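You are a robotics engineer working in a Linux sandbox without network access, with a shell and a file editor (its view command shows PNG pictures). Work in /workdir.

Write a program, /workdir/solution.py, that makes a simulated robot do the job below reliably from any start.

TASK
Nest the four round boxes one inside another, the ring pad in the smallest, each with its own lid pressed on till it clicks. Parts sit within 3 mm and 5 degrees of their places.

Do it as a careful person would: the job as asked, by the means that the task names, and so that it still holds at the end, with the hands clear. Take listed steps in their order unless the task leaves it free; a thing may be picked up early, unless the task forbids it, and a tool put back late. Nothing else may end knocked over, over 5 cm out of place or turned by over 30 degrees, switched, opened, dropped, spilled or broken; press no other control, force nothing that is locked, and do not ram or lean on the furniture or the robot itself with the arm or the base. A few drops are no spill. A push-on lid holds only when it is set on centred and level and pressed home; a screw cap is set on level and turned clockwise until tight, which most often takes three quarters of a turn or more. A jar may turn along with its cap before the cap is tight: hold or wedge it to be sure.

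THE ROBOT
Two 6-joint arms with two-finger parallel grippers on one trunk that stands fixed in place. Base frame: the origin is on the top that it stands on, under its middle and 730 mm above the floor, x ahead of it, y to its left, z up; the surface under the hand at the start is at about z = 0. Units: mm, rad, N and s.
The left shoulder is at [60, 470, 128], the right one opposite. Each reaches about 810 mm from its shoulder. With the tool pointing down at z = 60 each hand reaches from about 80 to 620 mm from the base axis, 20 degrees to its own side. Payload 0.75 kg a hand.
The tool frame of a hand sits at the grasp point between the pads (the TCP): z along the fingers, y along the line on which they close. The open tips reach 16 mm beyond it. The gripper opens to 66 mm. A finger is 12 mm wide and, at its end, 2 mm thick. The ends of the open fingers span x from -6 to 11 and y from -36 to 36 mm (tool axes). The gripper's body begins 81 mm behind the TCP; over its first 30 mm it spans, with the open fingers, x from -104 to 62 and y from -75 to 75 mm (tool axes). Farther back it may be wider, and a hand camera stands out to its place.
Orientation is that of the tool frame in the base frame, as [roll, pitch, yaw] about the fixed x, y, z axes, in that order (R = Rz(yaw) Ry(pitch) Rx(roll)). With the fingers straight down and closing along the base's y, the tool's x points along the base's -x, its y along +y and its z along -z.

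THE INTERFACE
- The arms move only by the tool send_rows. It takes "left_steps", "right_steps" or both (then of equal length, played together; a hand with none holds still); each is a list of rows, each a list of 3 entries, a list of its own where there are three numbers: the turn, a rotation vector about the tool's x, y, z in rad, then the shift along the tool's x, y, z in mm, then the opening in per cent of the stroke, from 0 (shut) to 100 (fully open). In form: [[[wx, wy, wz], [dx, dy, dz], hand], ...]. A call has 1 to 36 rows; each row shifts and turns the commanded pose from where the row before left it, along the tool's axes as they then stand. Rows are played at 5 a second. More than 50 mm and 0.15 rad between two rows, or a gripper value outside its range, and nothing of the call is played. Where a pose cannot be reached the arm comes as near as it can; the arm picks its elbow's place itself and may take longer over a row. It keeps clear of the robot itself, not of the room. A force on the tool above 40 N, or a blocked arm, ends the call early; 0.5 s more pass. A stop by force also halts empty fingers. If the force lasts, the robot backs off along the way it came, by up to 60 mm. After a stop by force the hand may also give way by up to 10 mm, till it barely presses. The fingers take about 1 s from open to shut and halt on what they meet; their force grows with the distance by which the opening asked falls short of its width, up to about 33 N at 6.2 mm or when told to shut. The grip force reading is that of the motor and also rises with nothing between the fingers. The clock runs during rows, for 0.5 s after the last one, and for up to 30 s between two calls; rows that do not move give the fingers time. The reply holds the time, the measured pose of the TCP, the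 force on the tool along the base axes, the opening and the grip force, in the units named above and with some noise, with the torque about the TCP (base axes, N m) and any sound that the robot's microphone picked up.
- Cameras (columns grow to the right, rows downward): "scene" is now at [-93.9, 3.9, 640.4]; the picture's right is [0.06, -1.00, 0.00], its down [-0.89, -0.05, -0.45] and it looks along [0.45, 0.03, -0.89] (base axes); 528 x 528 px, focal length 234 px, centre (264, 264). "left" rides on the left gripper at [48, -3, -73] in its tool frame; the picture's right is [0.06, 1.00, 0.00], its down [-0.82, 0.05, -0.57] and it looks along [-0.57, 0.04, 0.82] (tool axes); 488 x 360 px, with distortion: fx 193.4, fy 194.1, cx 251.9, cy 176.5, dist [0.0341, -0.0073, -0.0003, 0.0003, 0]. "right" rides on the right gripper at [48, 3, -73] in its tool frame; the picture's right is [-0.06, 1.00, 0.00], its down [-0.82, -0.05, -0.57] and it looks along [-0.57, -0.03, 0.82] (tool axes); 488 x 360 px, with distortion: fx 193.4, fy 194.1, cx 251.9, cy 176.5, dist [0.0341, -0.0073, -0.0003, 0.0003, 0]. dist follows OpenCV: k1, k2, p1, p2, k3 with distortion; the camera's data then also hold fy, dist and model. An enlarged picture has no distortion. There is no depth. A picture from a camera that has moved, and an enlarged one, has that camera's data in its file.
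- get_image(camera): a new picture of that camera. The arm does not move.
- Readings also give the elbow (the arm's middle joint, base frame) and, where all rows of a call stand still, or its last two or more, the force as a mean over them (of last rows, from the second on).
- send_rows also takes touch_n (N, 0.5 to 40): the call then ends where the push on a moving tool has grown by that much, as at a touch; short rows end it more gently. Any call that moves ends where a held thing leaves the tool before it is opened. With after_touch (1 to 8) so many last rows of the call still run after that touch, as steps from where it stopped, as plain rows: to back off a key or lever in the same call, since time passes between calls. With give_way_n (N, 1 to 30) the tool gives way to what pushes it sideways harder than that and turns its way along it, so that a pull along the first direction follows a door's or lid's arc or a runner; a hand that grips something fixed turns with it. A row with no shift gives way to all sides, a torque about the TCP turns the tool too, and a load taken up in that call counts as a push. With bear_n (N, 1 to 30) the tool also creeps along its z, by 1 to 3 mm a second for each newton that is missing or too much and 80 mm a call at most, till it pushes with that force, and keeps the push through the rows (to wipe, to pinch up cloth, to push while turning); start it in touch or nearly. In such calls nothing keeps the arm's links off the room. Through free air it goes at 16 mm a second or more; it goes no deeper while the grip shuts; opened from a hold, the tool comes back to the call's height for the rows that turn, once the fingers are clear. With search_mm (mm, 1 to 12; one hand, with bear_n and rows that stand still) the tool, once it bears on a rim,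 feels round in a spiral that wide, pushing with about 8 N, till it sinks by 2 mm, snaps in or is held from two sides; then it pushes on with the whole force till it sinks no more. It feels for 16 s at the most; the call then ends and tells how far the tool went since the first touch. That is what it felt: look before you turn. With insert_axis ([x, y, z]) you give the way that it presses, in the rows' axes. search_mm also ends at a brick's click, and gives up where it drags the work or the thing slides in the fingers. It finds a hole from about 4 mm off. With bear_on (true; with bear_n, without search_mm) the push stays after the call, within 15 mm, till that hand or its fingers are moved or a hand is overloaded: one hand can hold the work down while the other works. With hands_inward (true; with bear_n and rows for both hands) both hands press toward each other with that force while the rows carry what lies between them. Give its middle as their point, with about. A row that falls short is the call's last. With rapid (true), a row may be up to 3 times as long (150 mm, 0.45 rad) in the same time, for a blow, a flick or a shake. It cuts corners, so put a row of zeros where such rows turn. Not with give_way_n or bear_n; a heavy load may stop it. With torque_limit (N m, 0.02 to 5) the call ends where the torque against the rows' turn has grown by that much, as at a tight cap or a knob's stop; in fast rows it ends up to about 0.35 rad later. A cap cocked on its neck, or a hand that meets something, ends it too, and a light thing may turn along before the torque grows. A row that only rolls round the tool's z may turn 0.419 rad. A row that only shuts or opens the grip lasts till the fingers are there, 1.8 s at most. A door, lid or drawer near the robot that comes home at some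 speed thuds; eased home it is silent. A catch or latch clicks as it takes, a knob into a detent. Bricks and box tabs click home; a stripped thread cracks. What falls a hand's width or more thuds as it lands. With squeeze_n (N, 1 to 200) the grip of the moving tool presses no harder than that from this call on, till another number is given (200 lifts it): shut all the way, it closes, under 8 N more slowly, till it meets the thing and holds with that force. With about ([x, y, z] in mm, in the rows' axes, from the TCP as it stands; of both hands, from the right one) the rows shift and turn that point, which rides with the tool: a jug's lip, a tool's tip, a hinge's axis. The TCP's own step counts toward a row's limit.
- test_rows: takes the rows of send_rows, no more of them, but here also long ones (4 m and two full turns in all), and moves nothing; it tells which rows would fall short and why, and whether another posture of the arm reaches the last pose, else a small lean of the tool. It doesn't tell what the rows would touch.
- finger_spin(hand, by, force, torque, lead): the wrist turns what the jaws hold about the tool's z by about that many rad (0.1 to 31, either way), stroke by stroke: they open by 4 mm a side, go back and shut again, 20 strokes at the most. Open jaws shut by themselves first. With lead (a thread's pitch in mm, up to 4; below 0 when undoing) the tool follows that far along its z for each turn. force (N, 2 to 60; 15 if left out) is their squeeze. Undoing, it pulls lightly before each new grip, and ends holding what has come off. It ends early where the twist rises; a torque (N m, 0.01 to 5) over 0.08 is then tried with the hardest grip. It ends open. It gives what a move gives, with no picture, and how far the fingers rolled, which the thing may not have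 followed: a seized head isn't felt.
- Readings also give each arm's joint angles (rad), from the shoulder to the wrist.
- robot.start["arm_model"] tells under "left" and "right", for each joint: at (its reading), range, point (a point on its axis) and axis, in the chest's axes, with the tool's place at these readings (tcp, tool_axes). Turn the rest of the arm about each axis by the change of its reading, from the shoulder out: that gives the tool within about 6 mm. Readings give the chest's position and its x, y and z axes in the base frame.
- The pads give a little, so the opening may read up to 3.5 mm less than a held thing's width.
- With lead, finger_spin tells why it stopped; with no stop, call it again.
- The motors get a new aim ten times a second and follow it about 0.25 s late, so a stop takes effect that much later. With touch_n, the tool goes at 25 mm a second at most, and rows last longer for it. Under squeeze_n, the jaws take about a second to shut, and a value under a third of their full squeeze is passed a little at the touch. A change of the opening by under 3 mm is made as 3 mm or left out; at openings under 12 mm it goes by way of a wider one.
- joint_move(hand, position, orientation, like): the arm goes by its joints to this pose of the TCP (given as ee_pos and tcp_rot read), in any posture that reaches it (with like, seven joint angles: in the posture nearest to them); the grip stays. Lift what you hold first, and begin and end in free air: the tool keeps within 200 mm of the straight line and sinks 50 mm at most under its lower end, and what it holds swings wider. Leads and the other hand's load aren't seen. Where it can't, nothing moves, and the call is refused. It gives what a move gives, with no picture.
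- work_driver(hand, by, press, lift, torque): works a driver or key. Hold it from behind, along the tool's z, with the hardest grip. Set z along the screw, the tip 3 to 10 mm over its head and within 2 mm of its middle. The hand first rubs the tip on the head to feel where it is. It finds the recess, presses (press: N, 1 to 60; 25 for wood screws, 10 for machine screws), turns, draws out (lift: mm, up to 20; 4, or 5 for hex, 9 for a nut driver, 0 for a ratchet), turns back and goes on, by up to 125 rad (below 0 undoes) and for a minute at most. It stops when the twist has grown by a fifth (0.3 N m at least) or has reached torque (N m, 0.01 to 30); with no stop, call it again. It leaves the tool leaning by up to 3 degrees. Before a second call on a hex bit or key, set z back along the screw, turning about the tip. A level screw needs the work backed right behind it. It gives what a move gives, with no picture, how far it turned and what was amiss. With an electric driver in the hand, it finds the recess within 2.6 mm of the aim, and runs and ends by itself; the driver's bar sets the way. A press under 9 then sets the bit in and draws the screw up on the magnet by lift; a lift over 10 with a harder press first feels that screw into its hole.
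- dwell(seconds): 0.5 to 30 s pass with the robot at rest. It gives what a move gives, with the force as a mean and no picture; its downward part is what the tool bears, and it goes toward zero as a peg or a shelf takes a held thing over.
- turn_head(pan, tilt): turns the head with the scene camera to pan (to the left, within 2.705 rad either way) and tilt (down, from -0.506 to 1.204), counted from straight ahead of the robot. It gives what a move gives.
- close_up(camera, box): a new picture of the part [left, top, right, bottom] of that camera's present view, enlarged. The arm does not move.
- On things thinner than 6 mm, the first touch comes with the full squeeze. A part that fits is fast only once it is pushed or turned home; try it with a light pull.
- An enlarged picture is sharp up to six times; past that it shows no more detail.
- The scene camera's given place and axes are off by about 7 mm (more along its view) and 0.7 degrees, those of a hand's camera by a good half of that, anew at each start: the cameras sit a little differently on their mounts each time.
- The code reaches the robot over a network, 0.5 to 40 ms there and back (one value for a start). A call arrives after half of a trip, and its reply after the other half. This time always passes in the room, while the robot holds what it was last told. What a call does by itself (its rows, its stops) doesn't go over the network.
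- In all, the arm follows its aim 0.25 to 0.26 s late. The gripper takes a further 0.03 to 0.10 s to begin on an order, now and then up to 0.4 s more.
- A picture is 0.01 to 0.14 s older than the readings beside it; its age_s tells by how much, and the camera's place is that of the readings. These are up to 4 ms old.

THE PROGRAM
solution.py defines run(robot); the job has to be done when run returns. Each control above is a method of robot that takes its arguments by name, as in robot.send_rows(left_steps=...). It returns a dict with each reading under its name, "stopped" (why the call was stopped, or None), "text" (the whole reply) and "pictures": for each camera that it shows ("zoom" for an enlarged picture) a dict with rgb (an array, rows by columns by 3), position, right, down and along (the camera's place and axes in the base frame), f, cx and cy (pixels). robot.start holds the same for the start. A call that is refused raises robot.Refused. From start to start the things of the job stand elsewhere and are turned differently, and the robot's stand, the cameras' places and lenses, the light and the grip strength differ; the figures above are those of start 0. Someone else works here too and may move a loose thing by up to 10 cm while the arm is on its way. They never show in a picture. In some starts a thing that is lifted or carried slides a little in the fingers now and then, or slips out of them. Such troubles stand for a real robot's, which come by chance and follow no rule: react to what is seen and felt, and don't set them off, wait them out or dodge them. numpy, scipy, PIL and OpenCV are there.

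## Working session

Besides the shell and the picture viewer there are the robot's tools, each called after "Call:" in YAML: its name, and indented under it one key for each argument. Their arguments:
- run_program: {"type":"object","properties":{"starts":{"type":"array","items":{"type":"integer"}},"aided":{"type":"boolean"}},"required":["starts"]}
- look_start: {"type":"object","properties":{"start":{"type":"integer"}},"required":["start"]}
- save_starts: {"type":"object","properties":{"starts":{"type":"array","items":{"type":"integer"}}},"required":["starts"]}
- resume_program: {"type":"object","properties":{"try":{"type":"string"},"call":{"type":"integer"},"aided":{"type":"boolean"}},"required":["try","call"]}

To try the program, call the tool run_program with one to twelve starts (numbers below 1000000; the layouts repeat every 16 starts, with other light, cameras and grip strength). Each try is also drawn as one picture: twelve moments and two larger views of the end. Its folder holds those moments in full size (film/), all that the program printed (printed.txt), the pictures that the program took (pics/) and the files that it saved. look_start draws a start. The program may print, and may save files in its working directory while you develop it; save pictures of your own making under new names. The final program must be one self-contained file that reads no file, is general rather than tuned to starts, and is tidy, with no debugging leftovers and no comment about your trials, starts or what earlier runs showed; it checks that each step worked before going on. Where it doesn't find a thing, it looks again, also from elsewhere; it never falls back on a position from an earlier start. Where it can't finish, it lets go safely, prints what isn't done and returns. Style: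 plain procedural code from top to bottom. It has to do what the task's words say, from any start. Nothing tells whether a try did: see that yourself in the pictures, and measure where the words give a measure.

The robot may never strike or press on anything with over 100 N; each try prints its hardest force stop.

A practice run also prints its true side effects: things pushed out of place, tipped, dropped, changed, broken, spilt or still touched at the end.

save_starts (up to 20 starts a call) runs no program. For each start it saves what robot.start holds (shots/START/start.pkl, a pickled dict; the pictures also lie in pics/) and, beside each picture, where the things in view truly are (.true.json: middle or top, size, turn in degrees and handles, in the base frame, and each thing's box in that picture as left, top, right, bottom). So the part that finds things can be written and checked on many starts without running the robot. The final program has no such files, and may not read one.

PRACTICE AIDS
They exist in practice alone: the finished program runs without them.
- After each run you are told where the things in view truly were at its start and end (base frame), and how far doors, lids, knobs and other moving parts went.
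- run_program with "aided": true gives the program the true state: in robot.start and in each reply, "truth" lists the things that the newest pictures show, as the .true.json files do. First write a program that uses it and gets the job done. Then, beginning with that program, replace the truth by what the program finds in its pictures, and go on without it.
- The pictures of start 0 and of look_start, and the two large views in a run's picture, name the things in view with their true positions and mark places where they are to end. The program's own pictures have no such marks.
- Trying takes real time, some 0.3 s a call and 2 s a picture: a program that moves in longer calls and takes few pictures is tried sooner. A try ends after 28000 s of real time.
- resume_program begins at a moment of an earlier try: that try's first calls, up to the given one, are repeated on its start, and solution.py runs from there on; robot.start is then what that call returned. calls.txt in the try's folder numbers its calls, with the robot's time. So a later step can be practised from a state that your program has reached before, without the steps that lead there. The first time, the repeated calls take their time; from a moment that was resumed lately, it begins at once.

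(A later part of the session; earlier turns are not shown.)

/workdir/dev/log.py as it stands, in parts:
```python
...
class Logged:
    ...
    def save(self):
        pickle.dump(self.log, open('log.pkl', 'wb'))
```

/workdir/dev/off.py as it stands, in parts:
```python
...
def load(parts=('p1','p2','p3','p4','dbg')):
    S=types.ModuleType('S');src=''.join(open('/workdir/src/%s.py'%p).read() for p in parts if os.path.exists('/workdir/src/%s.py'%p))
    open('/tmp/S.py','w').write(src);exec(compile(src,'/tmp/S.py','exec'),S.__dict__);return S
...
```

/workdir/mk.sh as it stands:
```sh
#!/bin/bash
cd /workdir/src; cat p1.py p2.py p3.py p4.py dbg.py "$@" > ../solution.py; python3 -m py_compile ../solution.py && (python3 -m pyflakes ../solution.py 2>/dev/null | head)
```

```bash
cd /workdir && sed -n 1201,1600p solution.py
```

```text
    put(world, part, part.p, np.eye(3), [2, 2, 2, 0.04, 0.04, 0.001])
    for box in known_parts(world):
        if is_inside(part, box):
            jostle(world, box, 2)
    set_opening(world, hand, hand.grasp.release)
    rise(world, hand, 40)


def set_down(world, plan, spot, tolerance):
    """Lower the load onto its spot, and again if it lands too far off."""
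    hand = plan.hand
    for _ in range(5):
        settle(world, hand, *load_pose(plan, spot + 4 * UP), tolerance + 0.3, 2)
        move(world, hand, *load_pose(plan, spot - 1.5 * UP), 15, learn=False)
        if apart(hand.load.p, spot) < tolerance:
            break
    let_go(world, hand)


def set_aside(world, part, *onward):
    """Stand a part, held already or not, on a free spot of the board."""
    plan = best_detour(world, part, *onward)
    hand = plan.hand
    if part.holder is None:
        pick(world, part, plan)
        rise(world, hand, 30)
        check_load(world, hand, reach=9)
    reach_out(world, hand, *load_pose(plan, plan.foot + 20 * UP))
    set_down(world, plan, plan.foot, 3)
    check_place(world, hand, part, 9, scene=True)


def fetch(world, part, *goal):
    """Grip a part so that it can go to the goal, first standing it elsewhere if that takes another hand or grasp."""
    for _ in range(3):
        plan = best_plan(world, part, *goal)
        if plan.cost < np.inf:
            pick(world, part, plan)
            return plan
        set_aside(world, part, *goal)
    raise RuntimeError(f'no hand can take the {part.name} to its place')


def press(world, hand):
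    """Push straight down, harder and harder, till the lid clicks."""
    start = hand.command.q
    bend = -jacobian(hand.p, true_pose(hand, hand.q)[2], hand.joints)[2]
    bend /= bend @ bend
    for depth in np.arange(3, 40, 2.5):
        if not world.clicked:
            play(world, hand, [start + (depth - 1.25) * bend] + [start + depth * bend] * 2)
    move(world, hand, hand.p, hand.R, learn=False)


# ---------------------------------------------------------------- the steps of the job

def slack(part, box):
    """How far off the middle of a box a part may stand. An open box only has to leave room for its lid."""
    return box.inner - part.r - 4.5 if part.kind == 'box' else 2.5


def off_middle(part, box):
    """The heart of a closed box lies between its own middle and that of its contents, so errors do not add up."""
    return apart(part.p + part.heart, box.p)


def check_nested(world, hand, part, box, tolerance=np.inf):
    """Note and tell whether the part stands on the box's floor, near enough to its middle."""
    check_place(world, hand, part, 8, [box], True)
    stands = container_of(world, part) is box and stands_flat(world, part)
    part.placed = stands and off_middle(part, box) < min(tolerance, slack(part, box))
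    if part.placed and part.under:
        world.parts[box.colour + ' lid'].heart = 0.55 * level(part.p + part.heart - box.p)
    return part.placed


def hover_over(world, box):
    """Take a hand to where it looks into a box and can reach down into it. Gives that hand."""
    probe = Record(name=box.name, kind='probe', r=15, h=0, p=rim_of(box) + 8 * UP, R=np.eye(3), holder=None)
    plan = best_plan(world, probe, probe.p)
    if plan.cost == np.inf:
        raise RuntimeError(f'no hand can reach into the {box.name}')
    plan.hand.opening, plan.hand.grasp = plan.grasp.opening, plan.grasp
    reach_out(world, plan.hand, *tool_pose(plan.grasp, plan.taking, probe.p + 27 * UP))
    return plan.hand


def poke(world, hand, points):
    """Lead the shut fingertips through these points till they are held up, and lift them. Gives how far they got."""
    R = hand.R
    set_opening(world, hand, 0)
    for p in points:
        move(world, hand, p, R, 20, learn=False)
        if hand.p[2] > p[2] + 4.5:
            break
    reached = hand.p
    rise(world, hand, 45)
    set_opening(world, hand, 45)
    return reached


def lower_pad(world, pad, box):
    """Lower the pad into the box as far as the fingers can go, and let it slide down. Gives the hand."""
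    plan = fetch(world, pad, rim_of(box) - 7 * UP, 40)
    hand = plan.hand
    bring(world, plan, box, lambda height: rim_of(box) + height * UP, (35, 15, 4))
    settle(world, hand, *load_pose(plan, rim_of(box) + 4 * UP), 0.7, 4)
    depth = hand.p[2] - pad.p[2] - 1.5 - 5 * np.sin(abs(plan.grasp.lean))
    move(world, hand, *load_pose(plan, rim_of(box) - depth * UP), 12, learn=False)
    let_go(world, hand)
    return hand


def press_pad(world, hand, pad, box):
    """Push the fingertips into the box, and tell whether the pad is home: it then stops them just under the rim."""
    pad.known = False
    check_place(world, hand, box, 8, scene=True)
    way = hand.R[:, 2] / -hand.R[2, 2]
    reached = poke(world, hand, [rim_of(box) + depth * way for depth in (-18, 8, 11, 14)])
    return -1.5 < (rim_of(box) - reached)[2] < 6.5


def insert_pad(world, pad, box):
    """Put the pad into the box and press it home. A pad that is not in sight may have fallen in already."""
    if pad.known or not press_pad(world, hover_over(world, box), pad, box):
        look_for(world, pad)
        if not press_pad(world, lower_pad(world, pad, box), pad, box):
            raise RuntimeError(f'the {pad.name} does not sit in the {box.name}')
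    del world.parts[pad.name]


def nudge(world, box, outer):
    """Push an open box from within towards the middle of the one that it stands in, if it needs that."""
    hand = hover_over(world, box)
    if not check_nested(world, hand, box, outer):
        way = unit(level(outer.p - box.p))
        start = rim_of(box) + (box.inner - 16) * way
        poke(world, hand, [start + 15 * UP, start - 10 * UP, start - 10 * UP + (off_middle(box, outer) + 4) * way])
        put(world, box, floor_of(outer) - 4 * way, np.eye(3), [3, 3, 1, 0.01, 0.01, 0.001])
        check_nested(world, hand, box, outer)


def nest_open_box(world, box, outer):
    """Stand an open box in the next one, off the middle by the room that the outer finger needs."""
    if container_of(world, box) is outer and stands_flat(world, box):
        nudge(world, box, outer)
        return
    plan = fetch(world, box, floor_of(outer), outer.h - 20, SHY)
    aside = SHY * unit(level(floor_of(outer) - load_pose(plan, floor_of(outer))[0]))

    def spot(height):
        return floor_of(outer) + height * UP + aside * (1 - 0.6 * ramp(height, 25, outer.h))

    clear = safe_height(world, plan.hand) - (plan.hand.p - box.p + floor_of(outer))[2]
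    bring(world, plan, outer, spot, (clear, outer.h - 15, 22, 5))
    set_down(world, plan, spot(0), 1.4)
    check_nested(world, plan.hand, box, outer)


def slide_home(world, hand, lid):
    """Slide the closed nest by its knob back to where the scene camera first saw it, if the work has shifted it."""
    sight = world.eye.R @ world.first_sight
    shift = level(world.eye.p + sight * (BOARD - world.eye.p[2]) / sight[2] - lid.p)
    if length(shift) < 10:
        settle(world, hand, hand.p + shift, hand.R, 1.0, 3)


def close_box(world, lid, box):
    """Slide the lid onto its box and press till it clicks. From then on the lid stands for the closed box."""
    seat = lid.h - FLOOR
    plan = fetch(world, lid, rim_of(box) - seat * UP, 40)
    hand, outer = plan.hand, container_of(world, box) or box

    def spot(height):
        return rim_of(box) + height * UP + 0.35 * ramp(height, 4, 15) * level(outer.p - box.p)

    world.clicked = False
    bring(world, plan, box, spot, (35, 15, 4))
    try:
        for _ in range(4):
            settle(world, hand, *load_pose(plan, spot(4)), 0.7, 4)
            move(world, hand, *load_pose(plan, spot(-7.5)), 12, learn=False)
            if lid.p[2] < spot(-4)[2]:
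                move(world, hand, *load_pose(plan, spot(-seat)), 12, learn=False)
                press(world, hand)
                break
            move(world, hand, *load_pose(plan, spot(12)), 20)
            loosen(world, box, [2, 2, 0.5, 0.005, 0.005, 0.001])
            check_load(world, hand, [box])
    finally:
        if world.clicked:
            lid.under = box.h - seat
            for part in with_contents(world, box):
                del world.parts[part.name]
    if not world.clicked:
        raise RuntimeError(f'the {lid.name} did not click')
    if box.name == 'teal box':
        slide_home(world, hand, lid)
    let_go(world, hand)
    check_place(world, hand, lid, 5, scene=True)
    if tilt_of(lid) > 0.07 or abs(lid.p[2] - lid.under - box.p[2]) > 3:
        raise RuntimeError(f'the {lid.name} is not level on its box')


def centre_closed_box(world, lid, outer):
    """Take a closed box by its knob and stand it in the middle of the next one."""
    def spot(height):
        return floor_of(outer) - lid.heart + (lid.under + height) * UP

    inside = is_inside(lid, outer)
    plan = fetch(world, lid, spot(0), 10 if inside else outer.h + 10)
    if inside:
        rise(world, plan.hand, 5, 15)
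        check_load(world, plan.hand, [outer])
    else:
        bring(world, plan, outer, spot, (105, outer.h + 8, 20, 5))
    set_down(world, plan, spot(0), 0.6)
    check_nested(world, plan.hand, lid, outer, 1.0 + 0.4 * world.repeats)


# ---------------------------------------------------------------- the job

STEPS = [(insert_pad, 'grey pad', 'purple box', 'the ring pad in the purple box'),
         (close_box, 'purple lid', 'purple box', 'the lid on the purple box'),
         (nest_open_box, 'pink box', 'teal box', 'the pink box in the teal one'),
         (nest_open_box, 'yellow box', 'pink box', 'the yellow box in the pink one'),
         (centre_closed_box, 'purple lid', 'yellow box', 'the purple box in the middle of the yellow one'),
         (close_box, 'yellow lid', 'yellow box', 'the lid on the yellow box'),
         (centre_closed_box, 'yellow lid', 'pink box', 'the yellow box in the middle of the pink one'),
         (close_box, 'pink lid', 'pink box', 'the lid on the pink box'),
         (centre_closed_box, 'pink lid', 'teal box', 'the pink box in the middle of the teal one'),
         (close_box, 'teal lid', 'teal box', 'the lid on the teal box')]


def new_part(world, name):
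    """A part's pose is that of its foot. Under a lid that is on hangs its box; not_at lists where it was missed."""
    colour, kind = name.split()
    r, top, inner, h = SHAPES[name]
    return Record(name=name, colour=colour, kind=kind, r=r, top=top, inner=inner, h=h, under=0.0, known=False,
                  placed=False, heart=np.zeros(3), not_at=[], holder=None, base=np.eye(3),
                  slot=new_slot(world, np.ones(6)))


def new_hand(world, name):
    """An arm's model, its camera, and what it holds."""
    start = world.robot.start
    model, chest = start['arm_model'][name], np.array(start['chest position'])
    points = np.array(model['point'])[JOINTS] + chest
    p = np.array(start[name + '_ee_pos'])
    R = Rotation.from_euler('xyz', start[name + '_tcp_rot']).as_matrix()
    eye = given_eye(start['pictures'][name])
    return Record(name=name, axes=unit(np.array(model['axis'])[JOINTS]), points=points, shoulder=points[1],
                  at=np.array(model['at'])[JOINTS], q=np.array(model['at'])[JOINTS],
                  tcp=np.array(model['tcp']) + chest, tool=nearest_rotation(model['tool_axes']),
                  mount=Record(p=R.T @ (eye.p - p) - TIP, R=R.T @ eye.R), eye=Record(name=name),
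                  slot=new_slot(world, ARM_DOUBT), opening=STROKE, gap=STROKE, load=None, grasp=None, parked=True,
                  ready=False, friction=new_friction())


def new_world(robot):
    world = Record(robot=robot, state=np.zeros(0), cov=np.zeros((0, 0)), clicked=False, fallen=None, repeats=0)
    world.gains = {name: white_balance(picture) for name, picture in robot.start['pictures'].items()}
    world.hands = [new_hand(world, name) for name in ('left', 'right')]
    world.parts = {name: new_part(world, name) for name in SHAPES}
    world.eye = Record(name='scene', slot=new_slot(world, np.ones(6)))
    eye = given_eye(robot.start['pictures']['scene'])
    put(world, world.eye, eye.p, eye.R, [6, 6, 7, 0.01, 0.01, 0.01])
    return world


def open_steps(world):
    """What is left to do. A part drops out of the world once it is pressed home or a lid has closed over it."""
    left = [(step, world.parts[name], world.parts[target], words) for step, name, target, words in STEPS
            if name in world.parts and target in world.parts]
    return [(step, part, box, words) for step, part, box, words in left
            if step is close_box or not part.placed or off_middle(part, box) > slack(part, box)]


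def is_unsteady(world, box):
    """The smallest box is filled and closed where it stands, so it has to stand level and well on the board."""
    return box.r < SMALL and (tilt_of(box) > 0.1 or overhang(world, box.p)[0] > -5)


def get_ready(world):
    """Find the fingertips, the parts and the arms' errors."""
    for hand in world.hands:
        if not hand.ready:
            find_fingertips(world, hand)
    look_for(world, world.parts['teal box'])
    for hand in world.hands:
        if not hand.ready:
            find_arm(world, hand)
            hand.ready = True
    world.first_sight = (world.parts['teal box'].p - world.eye.p) @ world.eye.R


def clear_hands(world):
    """Put down what is held, and take both hands away from the work."""
    for hand in world.hands:
        if hand.load is not None and hand.gap < 0.4 * hand.grasp.width:
            lose_load(world, hand)
        if hand.load is None and hand.opening == 0 and hand.gap > 1:
            set_opening(world, hand, hand.grasp.release)
        park(world, hand)
        take_command(world, hand, rest_place(hand))
        if hand.load is not None:
            survey(world)
            set_aside(world, hand.load)
            park(world, hand)


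def clear_fallen_lid(world, lid):
    """A lid that slipped out near the boxes may lie askew on or against them. If so, stand it on a free spot."""
    views = [take(world, world.eye, level(lid.p) + 170 * RING + 60 * UP)] + look_down(world, lid.p)
    if len(views) == 2 and search(world, views, lid, [ways_to_land(views, lid)]) and not stands_flat(world, lid):
        set_aside(world, lid)
    for hand in world.hands:
        park(world, hand)


def run(robot):
    world = new_world(robot)
    setbacks, last = 0, None
    for _ in range(40):
        try:
            if setbacks:
                clear_hands(world)
            if world.fallen is not None and setbacks < 4:
                clear_fallen_lid(world, world.fallen)
            world.fallen = None
            if not all(hand.ready for hand in world.hands):
                get_ready(world)
            survey(world)
            if not open_steps(world):
                break
            step, part, box, words = open_steps(world)[0]
            world.repeats, last = world.repeats + 1 if words == last else 0, words
            if world.repeats > 6:
                break
            look_for(world, box)
            if step is not insert_pad:
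                look_for(world, part)
            if is_unsteady(world, box):
                set_aside(world, box)
            else:
                step(world, part, box)
            setbacks = 0
        except Exception as trouble:
            print(f'Setback: {trouble}')
            setbacks += 1
    for _ in range(3):
        try:
            clear_hands(world)
            break
        except Exception as trouble:
            print(f'Setback while clearing the hands: {trouble}')
    for *_, words in open_steps(world):
        print(f'Not done: {words}')
```

```bash
cd /workdir && cp solution.py final_046.py && python3 -m pyflakes solution.py 2>&1 | head; md5sum solution.py
```

```text
python3.13: No module named pyflakes
c80fa65f468a38ab366777df364db072  solution.py
```

Call:
run_program:
  starts: [40025,40026,40027,40028,40029,40030,40031,40032,40033,40034,40035,40036]

```text
start 40025: the program ran to its end; ended at 476 s after 318 calls; force stops 0; side effects: none; picture: runs/046_start40025/film.png
truly, at the start (base frame, mm): pink round box middle [204.0, -212.0, 45.0], turned 162.0 degrees; yellow round box middle [486.0, 155.0, 34.0], turned -7.0 degrees; purple round box middle [201.0, -93.0, 22.0], turned -114.0 degrees; ring pad middle [212.0, 9.0, 20.0], turned 126.0 degrees; teal round lid middle [270.0, 321.0, 28.0], turned -61.0 degrees; pink round lid middle [448.0, -273.0, 26.0], turned -54.0 degrees; yellow round lid middle [493.0, 330.0, 21.0], turned -35.0 degrees; purple round lid middle [495.0, -4.0, 23.0], turned -151.0 degrees; teal round box middle [345.0, 5.0, 57.0], turned -90.0 degrees; round box board middle [345.0, 5.0, 5.0], turned 90.0 degrees
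truly, at the end (base frame, mm): teal round lid middle [345.0, 6.0, 103.0], turned -84.0 degrees
Setback: the grey pad is not where it should be

start 40026: the program ran to its end; ended at 486 s after 326 calls; force stops 0; side effects: none; picture: runs/046_start40026/film.png
truly, at the start (base frame, mm): pink round box middle [202.0, -271.0, 45.0], turned -104.0 degrees; yellow round box middle [420.0, 203.0, 34.0], turned 169.0 degrees; purple round box middle [160.0, 37.0, 22.0], turned -93.0 degrees; ring pad middle [170.0, 110.0, 20.0], turned -90.0 degrees; teal round lid middle [233.0, 240.0, 28.0], turned -90.0 degrees; pink round lid middle [373.0, -277.0, 26.0], turned -74.0 degrees; yellow round lid middle [403.0, 331.0, 25.0], turned -128.0 degrees; purple round lid middle [413.0, -57.0, 23.0], turned 2.0 degrees; teal round box middle [295.0, 5.0, 57.0], turned -90.0 degrees; round box board middle [295.0, 5.0, 5.0], turned 90.0 degrees
truly, at the end (base frame, mm): teal round lid middle [294.0, 6.0, 103.0], turned -100.0 degrees

start 40027: the program ran to its end; ended at 562 s after 356 calls; force stops 0; side effects: none; picture: runs/046_start40027/film.png
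truly, at the start (base frame, mm): pink round box middle [213.0, -243.0, 45.0], turned -172.0 degrees; yellow round box middle [471.0, 153.0, 34.0], turned -4.0 degrees; purple round box middle [201.0, -62.0, 22.0], turned -113.0 degrees; ring pad middle [205.0, 10.0, 20.0], turned 138.0 degrees; teal round lid middle [268.0, 142.0, 28.0], turned -173.0 degrees; pink round lid middle [415.0, -232.0, 26.0], turned 21.0 degrees; yellow round lid middle [432.0, 289.0, 24.0], turned 4.0 degrees; purple round lid middle [497.0, -91.0, 23.0], turned 58.0 degrees; teal round box middle [345.0, -45.0, 57.0], turned -90.0 degrees; round box board middle [345.0, -45.0, 5.0], turned 90.0 degrees
truly, at the end (base frame, mm): teal round lid middle [346.0, -44.0, 103.0], turned -176.0 degrees; teal round box middle [346.0, -44.0, 57.0], turned -90.0 degrees; round box board middle [345.0, -45.0, 5.0], turned 90.0 degrees

start 40028: the program ran to its end; ended at 513 s after 345 calls; force stops 0; side effects: none; picture: runs/046_start40028/film.png
truly, at the start (base frame, mm): pink round box middle [171.0, -289.0, 45.0], turned -91.0 degrees; yellow round box middle [438.0, 137.0, 34.0], turned -176.0 degrees; purple round box middle [155.0, -62.0, 22.0], turned -47.0 degrees; ring pad middle [170.0, 110.0, 20.0], turned -90.0 degrees; teal round lid middle [220.0, 304.0, 28.0], turned 39.0 degrees; pink round lid middle [430.0, -297.0, 24.0], turned 83.0 degrees; yellow round lid middle [450.0, 303.0, 23.0], turned 23.0 degrees; purple round lid middle [460.0, 38.0, 22.0], turned -144.0 degrees; teal round box middle [295.0, 5.0, 57.0], turned -90.0 degrees; round box board middle [295.0, 5.0, 5.0], turned 90.0 degrees
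truly, at the end (base frame, mm): teal round lid middle [296.0, 4.0, 103.0], turned 21.0 degrees

start 40029: the program ran to its end; ended at 546 s after 345 calls; force stops 0; side effects: none; picture: runs/046_start40029/film.png
truly, at the start (base frame, mm): pink round box middle [248.0, -228.0, 45.0], turned -13.0 degrees; yellow round box middle [384.0, 109.0, 34.0], turned -10.0 degrees; purple round box middle [214.0, -15.0, 22.0], turned 147.0 degrees; ring pad middle [220.0, 60.0, 20.0], turned -90.0 degrees; teal round lid middle [268.0, 269.0, 28.0], turned 11.0 degrees; pink round lid middle [453.0, -368.0, 25.0], turned 51.0 degrees; yellow round lid middle [471.0, 248.0, 25.0], turned -64.0 degrees; purple round lid middle [478.0, -80.0, 23.0], turned 81.0 degrees; teal round box middle [345.0, -45.0, 57.0], turned -90.0 degrees; round box board middle [345.0, -45.0, 5.0], turned 90.0 degrees
truly, at the end (base frame, mm): teal round lid middle [345.0, -45.0, 103.0], turned -6.0 degrees; teal round box middle [345.0, -45.0, 57.0], turned -90.0 degrees

start 40030: the program ran to its end; ended at 533 s after 355 calls; force stops 0; side effects: none; picture: runs/046_start40030/film.png
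truly, at the start (base frame, mm): pink round box middle [127.0, -276.0, 44.0], turned 149.0 degrees; yellow round box middle [439.0, 66.0, 34.0], turned -23.0 degrees; purple round box middle [183.0, -140.0, 22.0], turned -117.0 degrees; ring pad middle [145.0, -15.0, 20.0], turned -153.0 degrees; teal round lid middle [217.0, 234.0, 28.0], turned -78.0 degrees; pink round lid middle [378.0, -177.0, 26.0], turned 97.0 degrees; yellow round lid middle [435.0, 235.0, 25.0], turned 123.0 degrees; purple round lid middle [260.0, -201.0, 23.0], turned 98.0 degrees; teal round box middle [295.0, 5.0, 57.0], turned -90.0 degrees; round box board middle [295.0, 5.0, 5.0], turned 90.0 degrees
truly, at the end (base frame, mm): teal round lid middle [295.0, 5.0, 103.0], turned -85.0 degrees
Setback: the purple lid is not where it should be

start 40031: the program ran to its end; ended at 564 s after 360 calls; force stops 0; side effects: none; picture: runs/046_start40031/film.png
truly, at the start (base frame, mm): pink round box middle [182.0, -294.0, 45.0], turned -43.0 degrees; yellow round box middle [510.0, 117.0, 33.0], turned 24.0 degrees; purple round box middle [216.0, -152.0, 22.0], turned 16.0 degrees; ring pad middle [249.0, 67.0, 20.0], turned 167.0 degrees; teal round lid middle [283.0, 190.0, 28.0], turned -90.0 degrees; pink round lid middle [400.0, -295.0, 26.0], turned -5.0 degrees; yellow round lid middle [445.0, 230.0, 25.0], turned -90.0 degrees; purple round lid middle [480.0, -127.0, 23.0], turned -44.0 degrees; teal round box middle [345.0, -45.0, 57.0], turned -90.0 degrees; round box board middle [345.0, -45.0, 5.0], turned 90.0 degrees
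truly, at the end (base frame, mm): teal round lid middle [345.0, -45.0, 103.0], turned -101.0 degrees; teal round box middle [345.0, -45.0, 57.0], turned -90.0 degrees; round box board middle [345.0, -45.0, 5.0], turned 90.0 degrees

start 40032: the program ran to its end; ended at 481 s after 326 calls; force stops 0; side effects: none; picture: runs/046_start40032/film.png
truly, at the start (base frame, mm): pink round box middle [151.0, -274.0, 45.0], turned 16.0 degrees; yellow round box middle [401.0, 136.0, 34.0], turned -106.0 degrees; purple round box middle [118.0, -97.0, 22.0], turned 144.0 degrees; ring pad middle [100.0, -25.0, 20.0], turned -48.0 degrees; teal round lid middle [177.0, 292.0, 28.0], turned -169.0 degrees; pink round lid middle [354.0, -170.0, 26.0], turned 98.0 degrees; yellow round lid middle [348.0, 330.0, 25.0], turned 98.0 degrees; purple round lid middle [402.0, 10.0, 23.0], turned -98.0 degrees; teal round box middle [245.0, 5.0, 57.0], turned -90.0 degrees; round box board middle [245.0, 5.0, 5.0], turned 90.0 degrees
truly, at the end (base frame, mm): teal round lid middle [245.0, 5.0, 103.0], turned 178.0 degrees

start 40033: the program ran to its end; ended at 544 s after 364 calls; force stops 0; side effects: none; picture: runs/046_start40033/film.png
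truly, at the start (base frame, mm): pink round box middle [147.0, -266.0, 45.0], turned -121.0 degrees; yellow round box middle [440.0, 147.0, 34.0], turned 15.0 degrees; purple round box middle [143.0, -8.0, 22.0], turned -97.0 degrees; ring pad middle [169.0, 77.0, 20.0], turned 113.0 degrees; teal round lid middle [223.0, 299.0, 28.0], turned 69.0 degrees; pink round lid middle [393.0, -229.0, 26.0], turned 81.0 degrees; yellow round lid middle [412.0, 284.0, 25.0], turned 29.0 degrees; purple round lid middle [446.0, -8.0, 23.0], turned 94.0 degrees; teal round box middle [295.0, 5.0, 57.0], turned -90.0 degrees; round box board middle [295.0, 5.0, 5.0], turned 90.0 degrees
truly, at the end (base frame, mm): teal round lid middle [295.0, 5.0, 103.0], turned 52.0 degrees

start 40034: the program ran to its end; ended at 547 s after 345 calls; force stops 0; side effects: none; picture: runs/046_start40034/film.png
truly, at the start (base frame, mm): pink round box middle [249.0, -391.0, 43.0], turned 157.0 degrees; yellow round box middle [486.0, 102.0, 34.0], turned 10.0 degrees; purple round box middle [204.0, -128.0, 22.0], turned 159.0 degrees; ring pad middle [237.0, 45.0, 20.0], turned 89.0 degrees; teal round lid middle [289.0, 256.0, 28.0], turned -71.0 degrees; pink round lid middle [484.0, -298.0, 26.0], turned -35.0 degrees; yellow round lid middle [480.0, 264.0, 23.0], turned -47.0 degrees; purple round lid middle [306.0, -182.0, 23.0], turned -19.0 degrees; teal round box middle [345.0, -45.0, 57.0], turned -90.0 degrees; round box board middle [345.0, -45.0, 5.0], turned 90.0 degrees
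truly, at the end (base frame, mm): teal round lid middle [345.0, -44.0, 103.0], turned -90.0 degrees; teal round box middle [345.0, -44.0, 57.0], turned -90.0 degrees; round box board middle [345.0, -45.0, 5.0], turned 90.0 degrees

start 40035: the program ran to its end; ended at 483 s after 322 calls; force stops 0; side effects: none; picture: runs/046_start40035/film.png
truly, at the start (base frame, mm): pink round box middle [136.0, -297.0, 45.0], turned 104.0 degrees; yellow round box middle [459.0, 117.0, 33.0], turned 103.0 degrees; purple round box middle [196.0, -159.0, 22.0], turned -119.0 degrees; ring pad middle [183.0, 91.0, 20.0], turned 167.0 degrees; teal round lid middle [233.0, 240.0, 28.0], turned -90.0 degrees; pink round lid middle [400.0, -288.0, 26.0], turned 35.0 degrees; yellow round lid middle [429.0, 346.0, 21.0], turned 129.0 degrees; purple round lid middle [432.0, 8.0, 23.0], turned 28.0 degrees; teal round box middle [295.0, 5.0, 57.0], turned -90.0 degrees; round box board middle [295.0, 5.0, 5.0], turned 90.0 degrees
truly, at the end (base frame, mm): teal round lid middle [295.0, 5.0, 103.0], turned -100.0 degrees

start 40036: the program ran to its end; ended at 485 s after 328 calls; force stops 0; side effects: none; picture: runs/046_start40036/film.png
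truly, at the start (base frame, mm): pink round box middle [173.0, -255.0, 45.0], turned 161.0 degrees; yellow round box middle [449.0, 114.0, 34.0], turned 92.0 degrees; purple round box middle [151.0, -38.0, 22.0], turned 177.0 degrees; ring pad middle [149.0, 58.0, 20.0], turned 69.0 degrees; teal round lid middle [233.0, 240.0, 28.0], turned -90.0 degrees; pink round lid middle [387.0, -182.0, 26.0], turned 103.0 degrees; yellow round lid middle [393.0, 354.0, 22.0], turned 113.0 degrees; purple round lid middle [366.0, -337.0, 20.0], turned -168.0 degrees; teal round box middle [295.0, 5.0, 57.0], turned -90.0 degrees; round box board middle [295.0, 5.0, 5.0], turned 90.0 degrees
truly, at the end (base frame, mm): teal round lid middle [295.0, 5.0, 103.0], turned -101.0 degrees
Setback: the purple lid is not where it should be
```

```bash
cd /workdir && cat dev/ends.py; ls runs/046_start40025 runs/046_start40025/film; ls runs/046_start40025/pics | head -8; ls runs/046_start40025/pics | wc -l; for d in runs/046_*; do echo $d $(grep -ciE "snap|click" $d/calls.txt) $(cat $d/printed.txt | tr '\n' '|' | cut -c1-200); done; grep -iE "snap|click|heard" runs/046_start40025/calls.txt | head; head -5 runs/046_start40025/calls.txt | cut -c1-220
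```

```text
import sys,glob,pickle,numpy as np
from PIL import Image
ims=[]
for r in sys.argv[1:]:
    d='/workdir/runs/'+r
    L=pickle.load(open(d+'/log.pkl','rb'))
    print(r,[l[:90] for l in open(d+'/trace.txt') if 'INJECT' in l])
    T={}
    for l in L:
        for t in l['r'].get('truth') or []: T[t['name']]=t
    print('   ',[(k,t['centre'],t['tilt']) for k,t in T.items() if t['tilt']>2])
    im=Image.open(sorted(glob.glob(d+'/film/*.png'))[-1]).convert('RGB'); print('   ',im.size)
    ims.append(im.resize((500,int(500*im.size[1]/im.size[0]))))
h=ims[0].size[1]
M=Image.new('RGB',(2000,h*((len(ims)+3)//4)))
for i,im in enumerate(ims): M.paste(im,(500*(i%4),h*(i//4)))
M.save('/tmp/m.png')
runs/046_start40025:
calls.txt
film
film.png
pics
printed.txt
solution.py

runs/046_start40025/film:
00_0s.png
01_33s.png
02_56s.png
03_81s.png
04_107s.png
05_138s.png
06_166s.png
07_209s.png
08_267s.png
09_335s.png
10_396s.png
11_476s.png
000_left.json
000_left.png
000_right.json
000_right.png
000_scene.json
000_scene.png
003_zoom.json
003_zoom.png
304
runs/046_start40025 0 Setback: the grey pad is not where it should be|
runs/046_start40026 0
runs/046_start40027 0
runs/046_start40028 0
runs/046_start40029 0
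runs/046_start40030 0 Setback: the purple lid is not where it should be|
runs/046_start40031 0
runs/046_start40032 0
runs/046_start40033 0
runs/046_start40034 0
runs/046_start40035 0
runs/046_start40036 0 Setback: the purple lid is not where it should be|
1 1.6 s joint_move
2 3.1 s send_rows
3 3.1 s close_up
4 5.3 s joint_move
5 6.8 s send_rows
```

View /workdir/runs/046_start40025/film.png

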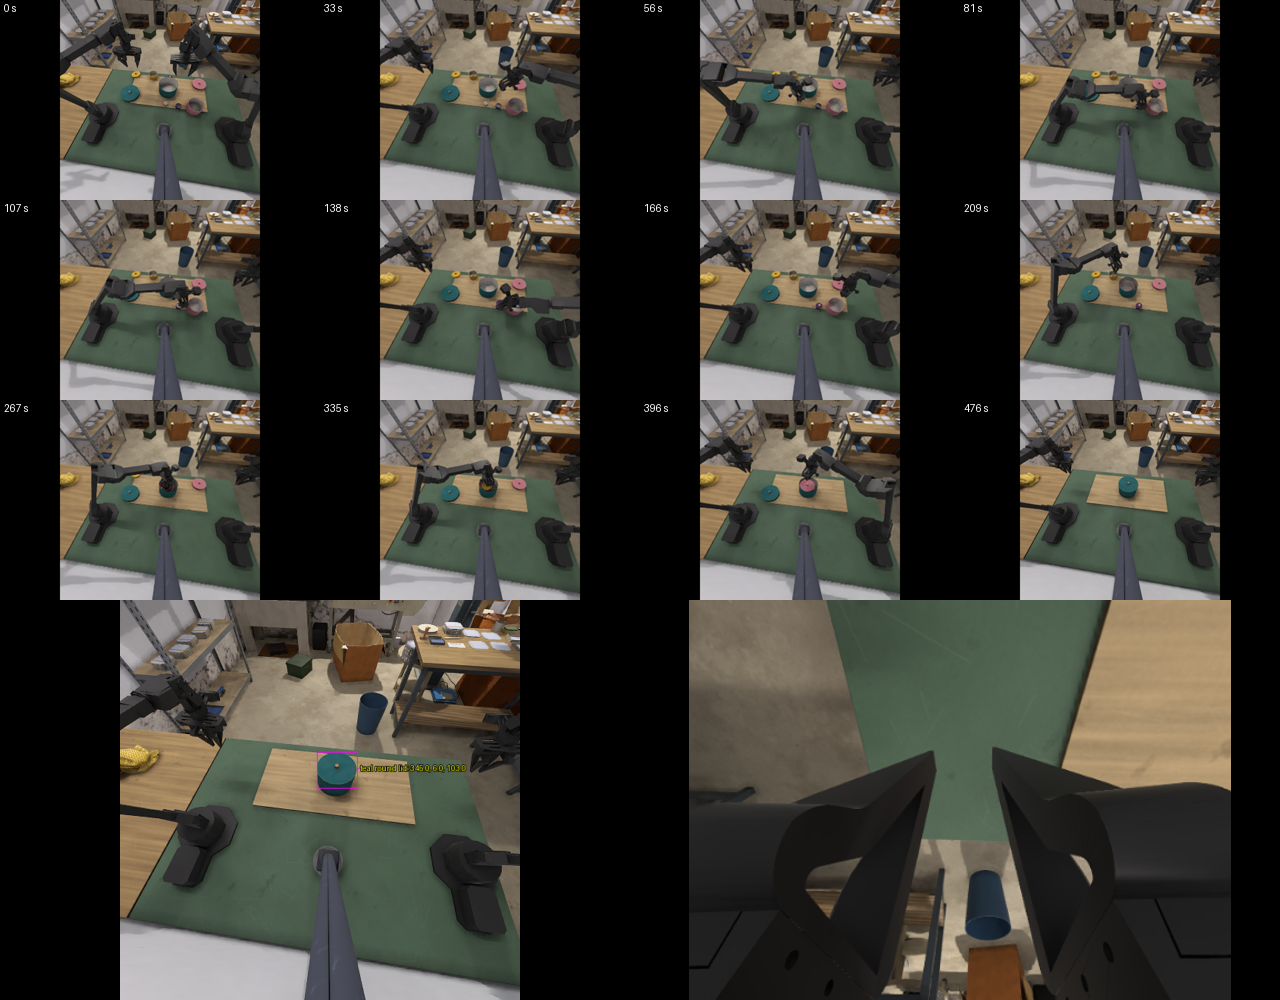

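```bash
cd /workdir && cat > dev/stages.py <<'EOF'
import sys,glob,json,re,numpy as np
from PIL import Image,ImageDraw
teal={9:(345,5),10:(295,5),11:(345,-45),12:(295,5),13:(345,-45),14:(295,5),15:(345,-45),0:(245,5),1:(295,5),2:(345,-45),3:(295,5),4:(295,5),5:(295,55),6:(295,5),7:(345,55),8:(295,5)}
rows=[]
for d in sorted(glob.glob(f'/workdir/runs/{sys.argv[1]}_*')):
    s=int(d.split('start')[1]); t=np.array([*teal[s%16],45.])
    js=[(int(f.split('/')[-1].split('_')[0]),f) for f in glob.glob(d+'/pics/*_zoom.json')]
    js=[(n,f,json.load(open(f))) for n,f in sorted(js)]
    sc=[(n,f,j) for n,f,j in js if j['position'][2]>550]
    pairs=[(a,b) for a,b in zip(sc,sc[1:]) if b[0]==a[0]+1]
    ims=[]
    for a,b in pairs:
        out=np.zeros((150,150,3),np.uint8)
        import cv2
        for n,f,j in (a,b):
            rgb=np.array(Image.open(f[:-4]+'png').convert('RGB'))
            p=np.array(j['position']); R=np.array([j['right'],j['down'],j['along']])
            z=(t-p)/np.linalg.norm(t-p); x=np.cross(z,[0,0,1]); x/=np.linalg.norm(x); y=np.cross(z,x)
            u,v=np.meshgrid(np.linspace(-115,115,150),np.linspace(-125,105,150))
            P=(t+u[...,None]*x+v[...,None]*y-p)@R.T
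            mx=(P[...,0]/P[...,2]*j['f']+j['cx']).astype(np.float32); my=(P[...,1]/P[...,2]*j['f']+j['cy']).astype(np.float32)
            ok=(mx>1)&(my>1)&(mx<rgb.shape[1]-2)&(my<rgb.shape[0]-2)
            out[ok]=cv2.remap(rgb,mx,my,cv2.INTER_LINEAR)[ok]
        ims.append(Image.fromarray(out))
    rows.append((s,ims[-11:])); print(s,len(ims))
M=Image.new('RGB',(150*11,150*len(rows)))
for i,(s,ims) in enumerate(rows):
    for k,im in enumerate(ims): M.paste(im,(150*k,150*i))
    ImageDraw.Draw(M).text((2,150*i+2),str(s),fill=(255,255,0))
M.save('/tmp/m.png')
EOF
python3 dev/stages.py 046
```

```text
40025 22
40026 21
40027 21
40028 23
40029 21
40030 24
40031 23
40032 23
40033 23
40034 21
40035 23
40036 22
```

View /tmp/m.png

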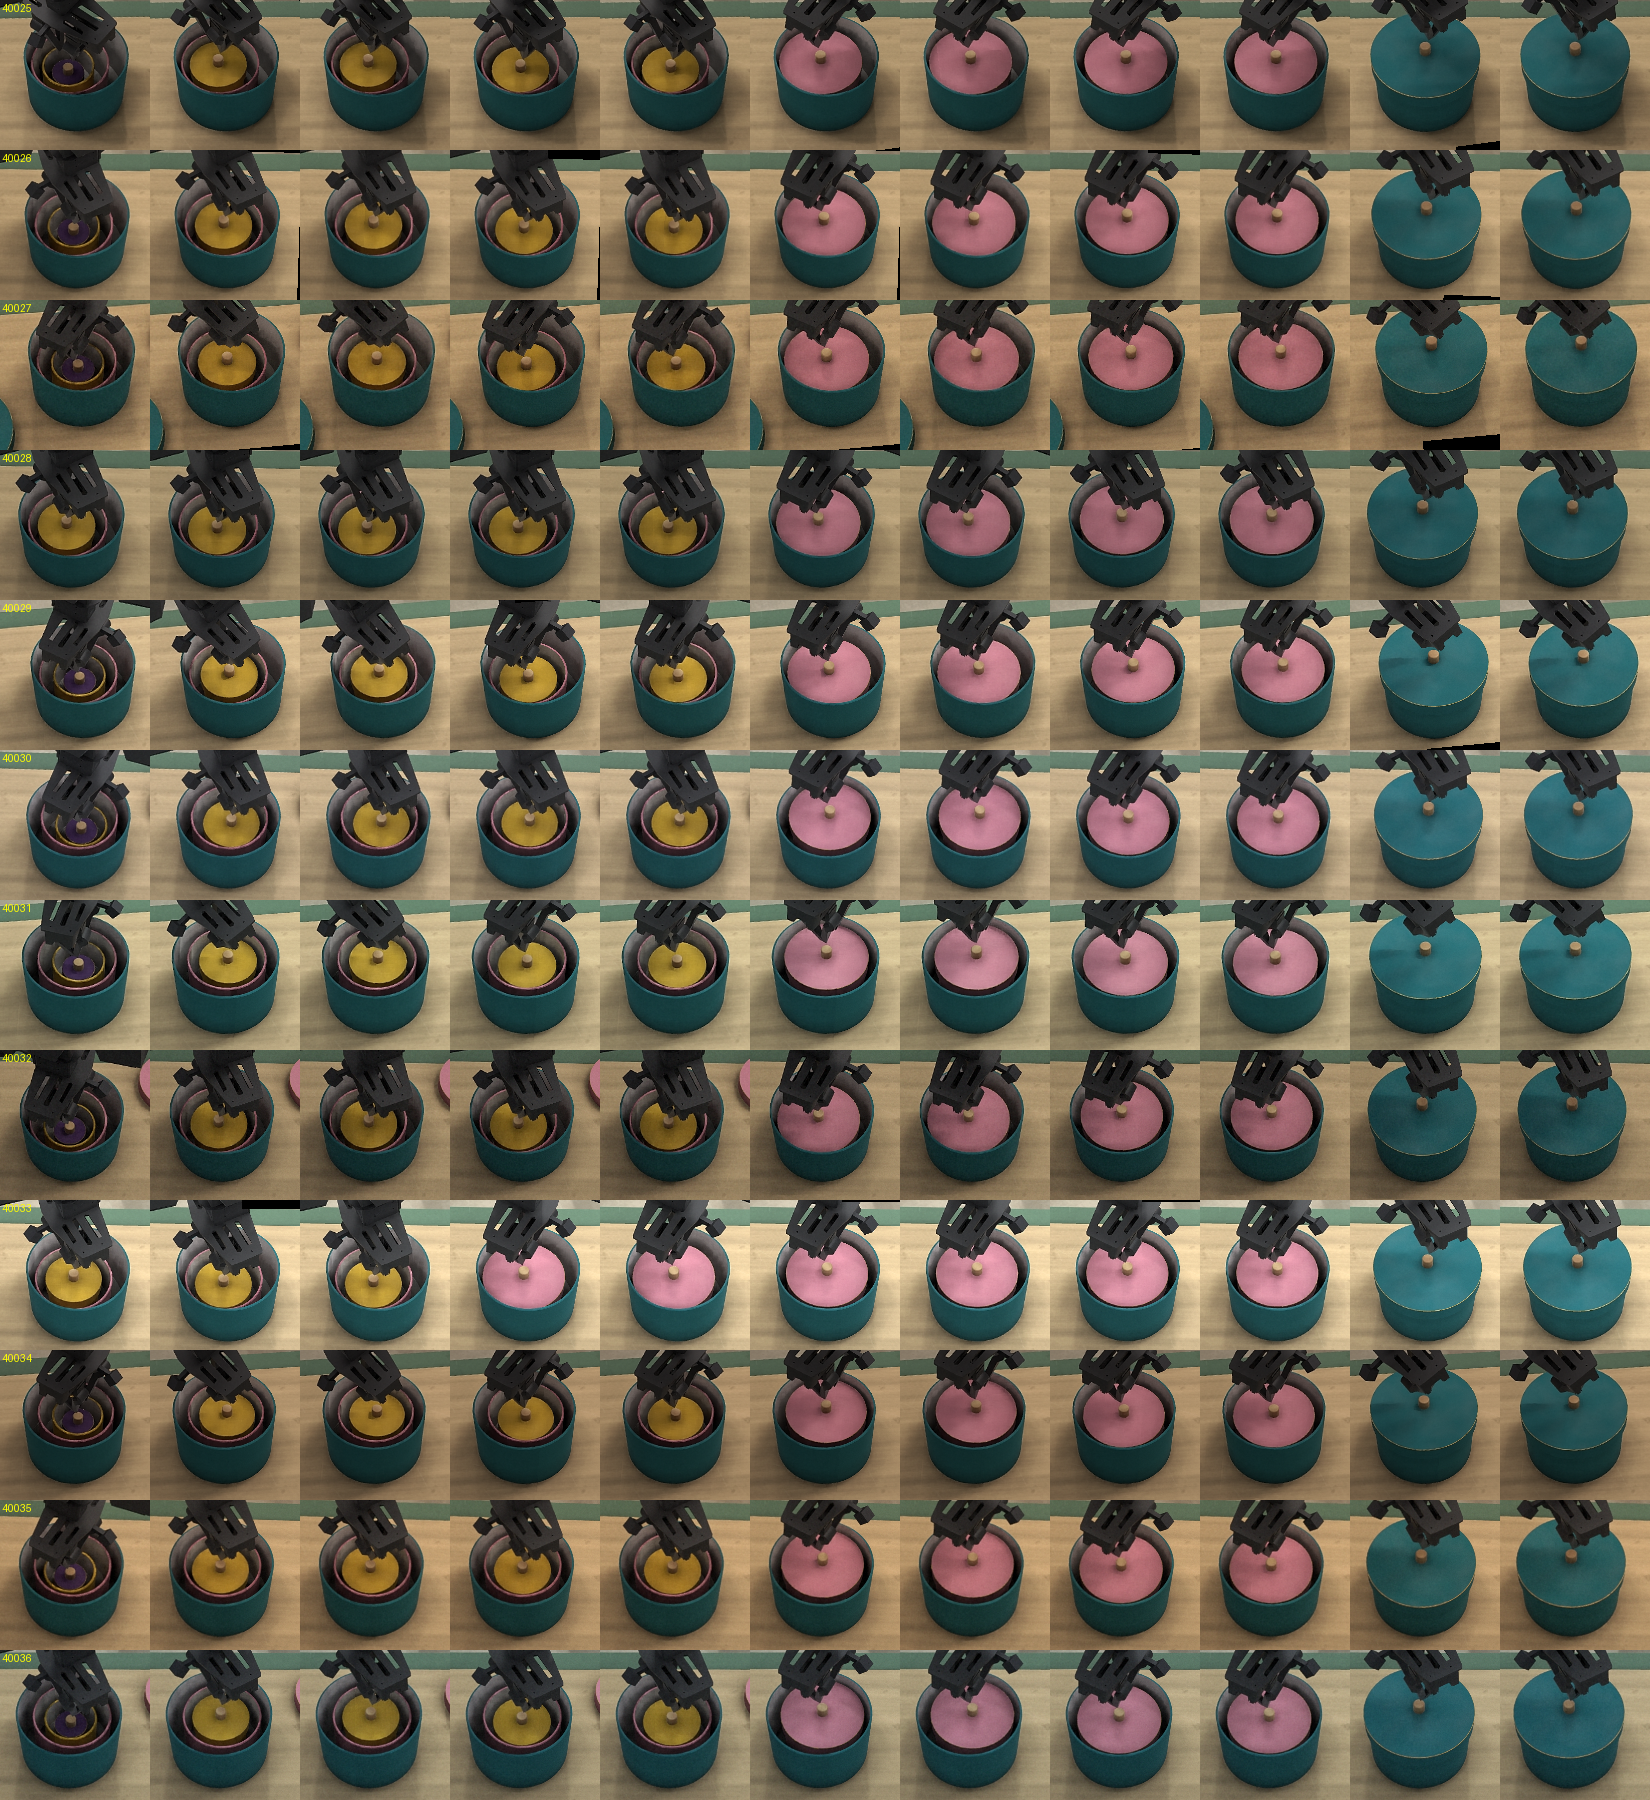

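```bash
cd /workdir && ./mk.sh && grep -n "truth" solution.py | head
```

```text
(no output)
```

```bash
cd /workdir && cat src/dbg.py | head -70; cat chk.sh; diff <(grep -v "^\s*$" solution.py) <(grep -v "^\s*$" final_046.py) | grep '^>' | head
```

```text
import pickle, time
np.set_printoptions(precision=2, suppress=True, linewidth=200)
TRACE = []; MOVES = []; CLOCK = [0]; DRAW = [None]; ECHO = [False]
def trace(*a):
    s = '%5.0f ' % CLOCK[0] + ' '.join('%.3f' % x if isinstance(x, float) else str(x) for x in a); TRACE.append(s)
    if ECHO[0]: print(s)
def trace_fit(world, views, parts, found, step):
    trace('   fit', views[0].eye.name, 'f%.0f' % views[0].f[0], ' '.join('%s:%d/%d' % (p.name[:2] + p.name.split()[1][0], p.met, p.expected) for p in parts if p.expected))
    if DRAW[0]: DRAW[0](world, views, parts, found, step)
def trace_move(world, hand, start, goal, way, command, learn):
    MOVES.append((hand.name, start, goal, way, command, hand.q.copy(), hand.friction.lag.copy(), hand.load is not None, weight_levers(hand, hand.q), learn))
    p, R = true_pose(hand, goal)[:2]
    trace('   move', hand.name[0], hand.p.round(1), 'short', (p - hand.p).round(1), ((goal - hand.q) * 1000).round(1), 'F', hand.force, 'st %.0f' % stretch(hand, p, R))
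def logged(robot):
    log = []
    def add(name, kw, r):
        q = {k: v for k, v in r.items() if k != 'pictures'}
        q['pictures'] = {c: {k: v for k, v in p.items() if k != 'rgb'} for c, p in r.get('pictures', {}).items()}
        log.append(dict(call=name, kw=kw, r=q, line=len(TRACE)))
        CLOCK[0] = r.get('time', CLOCK[0])
        if name != 'start':
            extra = [l for l in r.get('text', '').splitlines() if not l.startswith(('time', 'left', 'right', 'chest', 'head'))]
            if (extra and not q['pictures']) or r.get('stopped'): trace('   TEXT', len(log) - 1, r.get('stopped'), extra)
    def wrap(name):
        def f(**kw):
            r = getattr(robot, name)(**kw); add(name, kw, r); return r
        return f
    add('start', {}, robot.start)
    out = Record(start=robot.start, Refused=robot.Refused, log=log)
    for name in ('send_rows', 'test_rows', 'get_image', 'close_up', 'joint_move', 'dwell', 'turn_head'): setattr(out, name, wrap(name))
    return out
def checkpoint(world, name):
    robot = world.robot; world.robot = None; views = world.views; world.views = None
    start = {k: v for k, v in robot.start.items() if k != 'pictures'}
    start['pictures'] = {c: dict(p, rgb=p['rgb'].shape) for c, p in robot.start['pictures'].items()}
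    pickle.dump((world, start), open('cp_%s.pkl' % name, 'wb')); world.robot = robot; world.views = views
    trace('CHECKPOINT', name, 'call', len(robot.log) - 1)
def save_logs(robot):
    pickle.dump(robot.log, open('log.pkl', 'wb')); pickle.dump(MOVES, open('moves.pkl', 'wb')); open('trace.txt', 'w').write('\n'.join(TRACE) + '\n')
#!/bin/bash
cd /workdir; python3 dev/tru3.py $1 | sed 's/\.0//g; s/z \[31, 31, 39, 48\] tilt 0 lids \[47, 66, 84, 103\]/OK/'; python3 dev/slide.py $1
for d in runs/$1*; do s=$(grep -E "TROUBLE|MISSED|thud|STEP.* [2-9]$" $d/trace.txt | sed -E 's/ +/ /g' | cut -c1-60 | tr '\n' '|'); [ -n "$s" ] && echo "$(basename $d | cut -c10-) $s"; done
```

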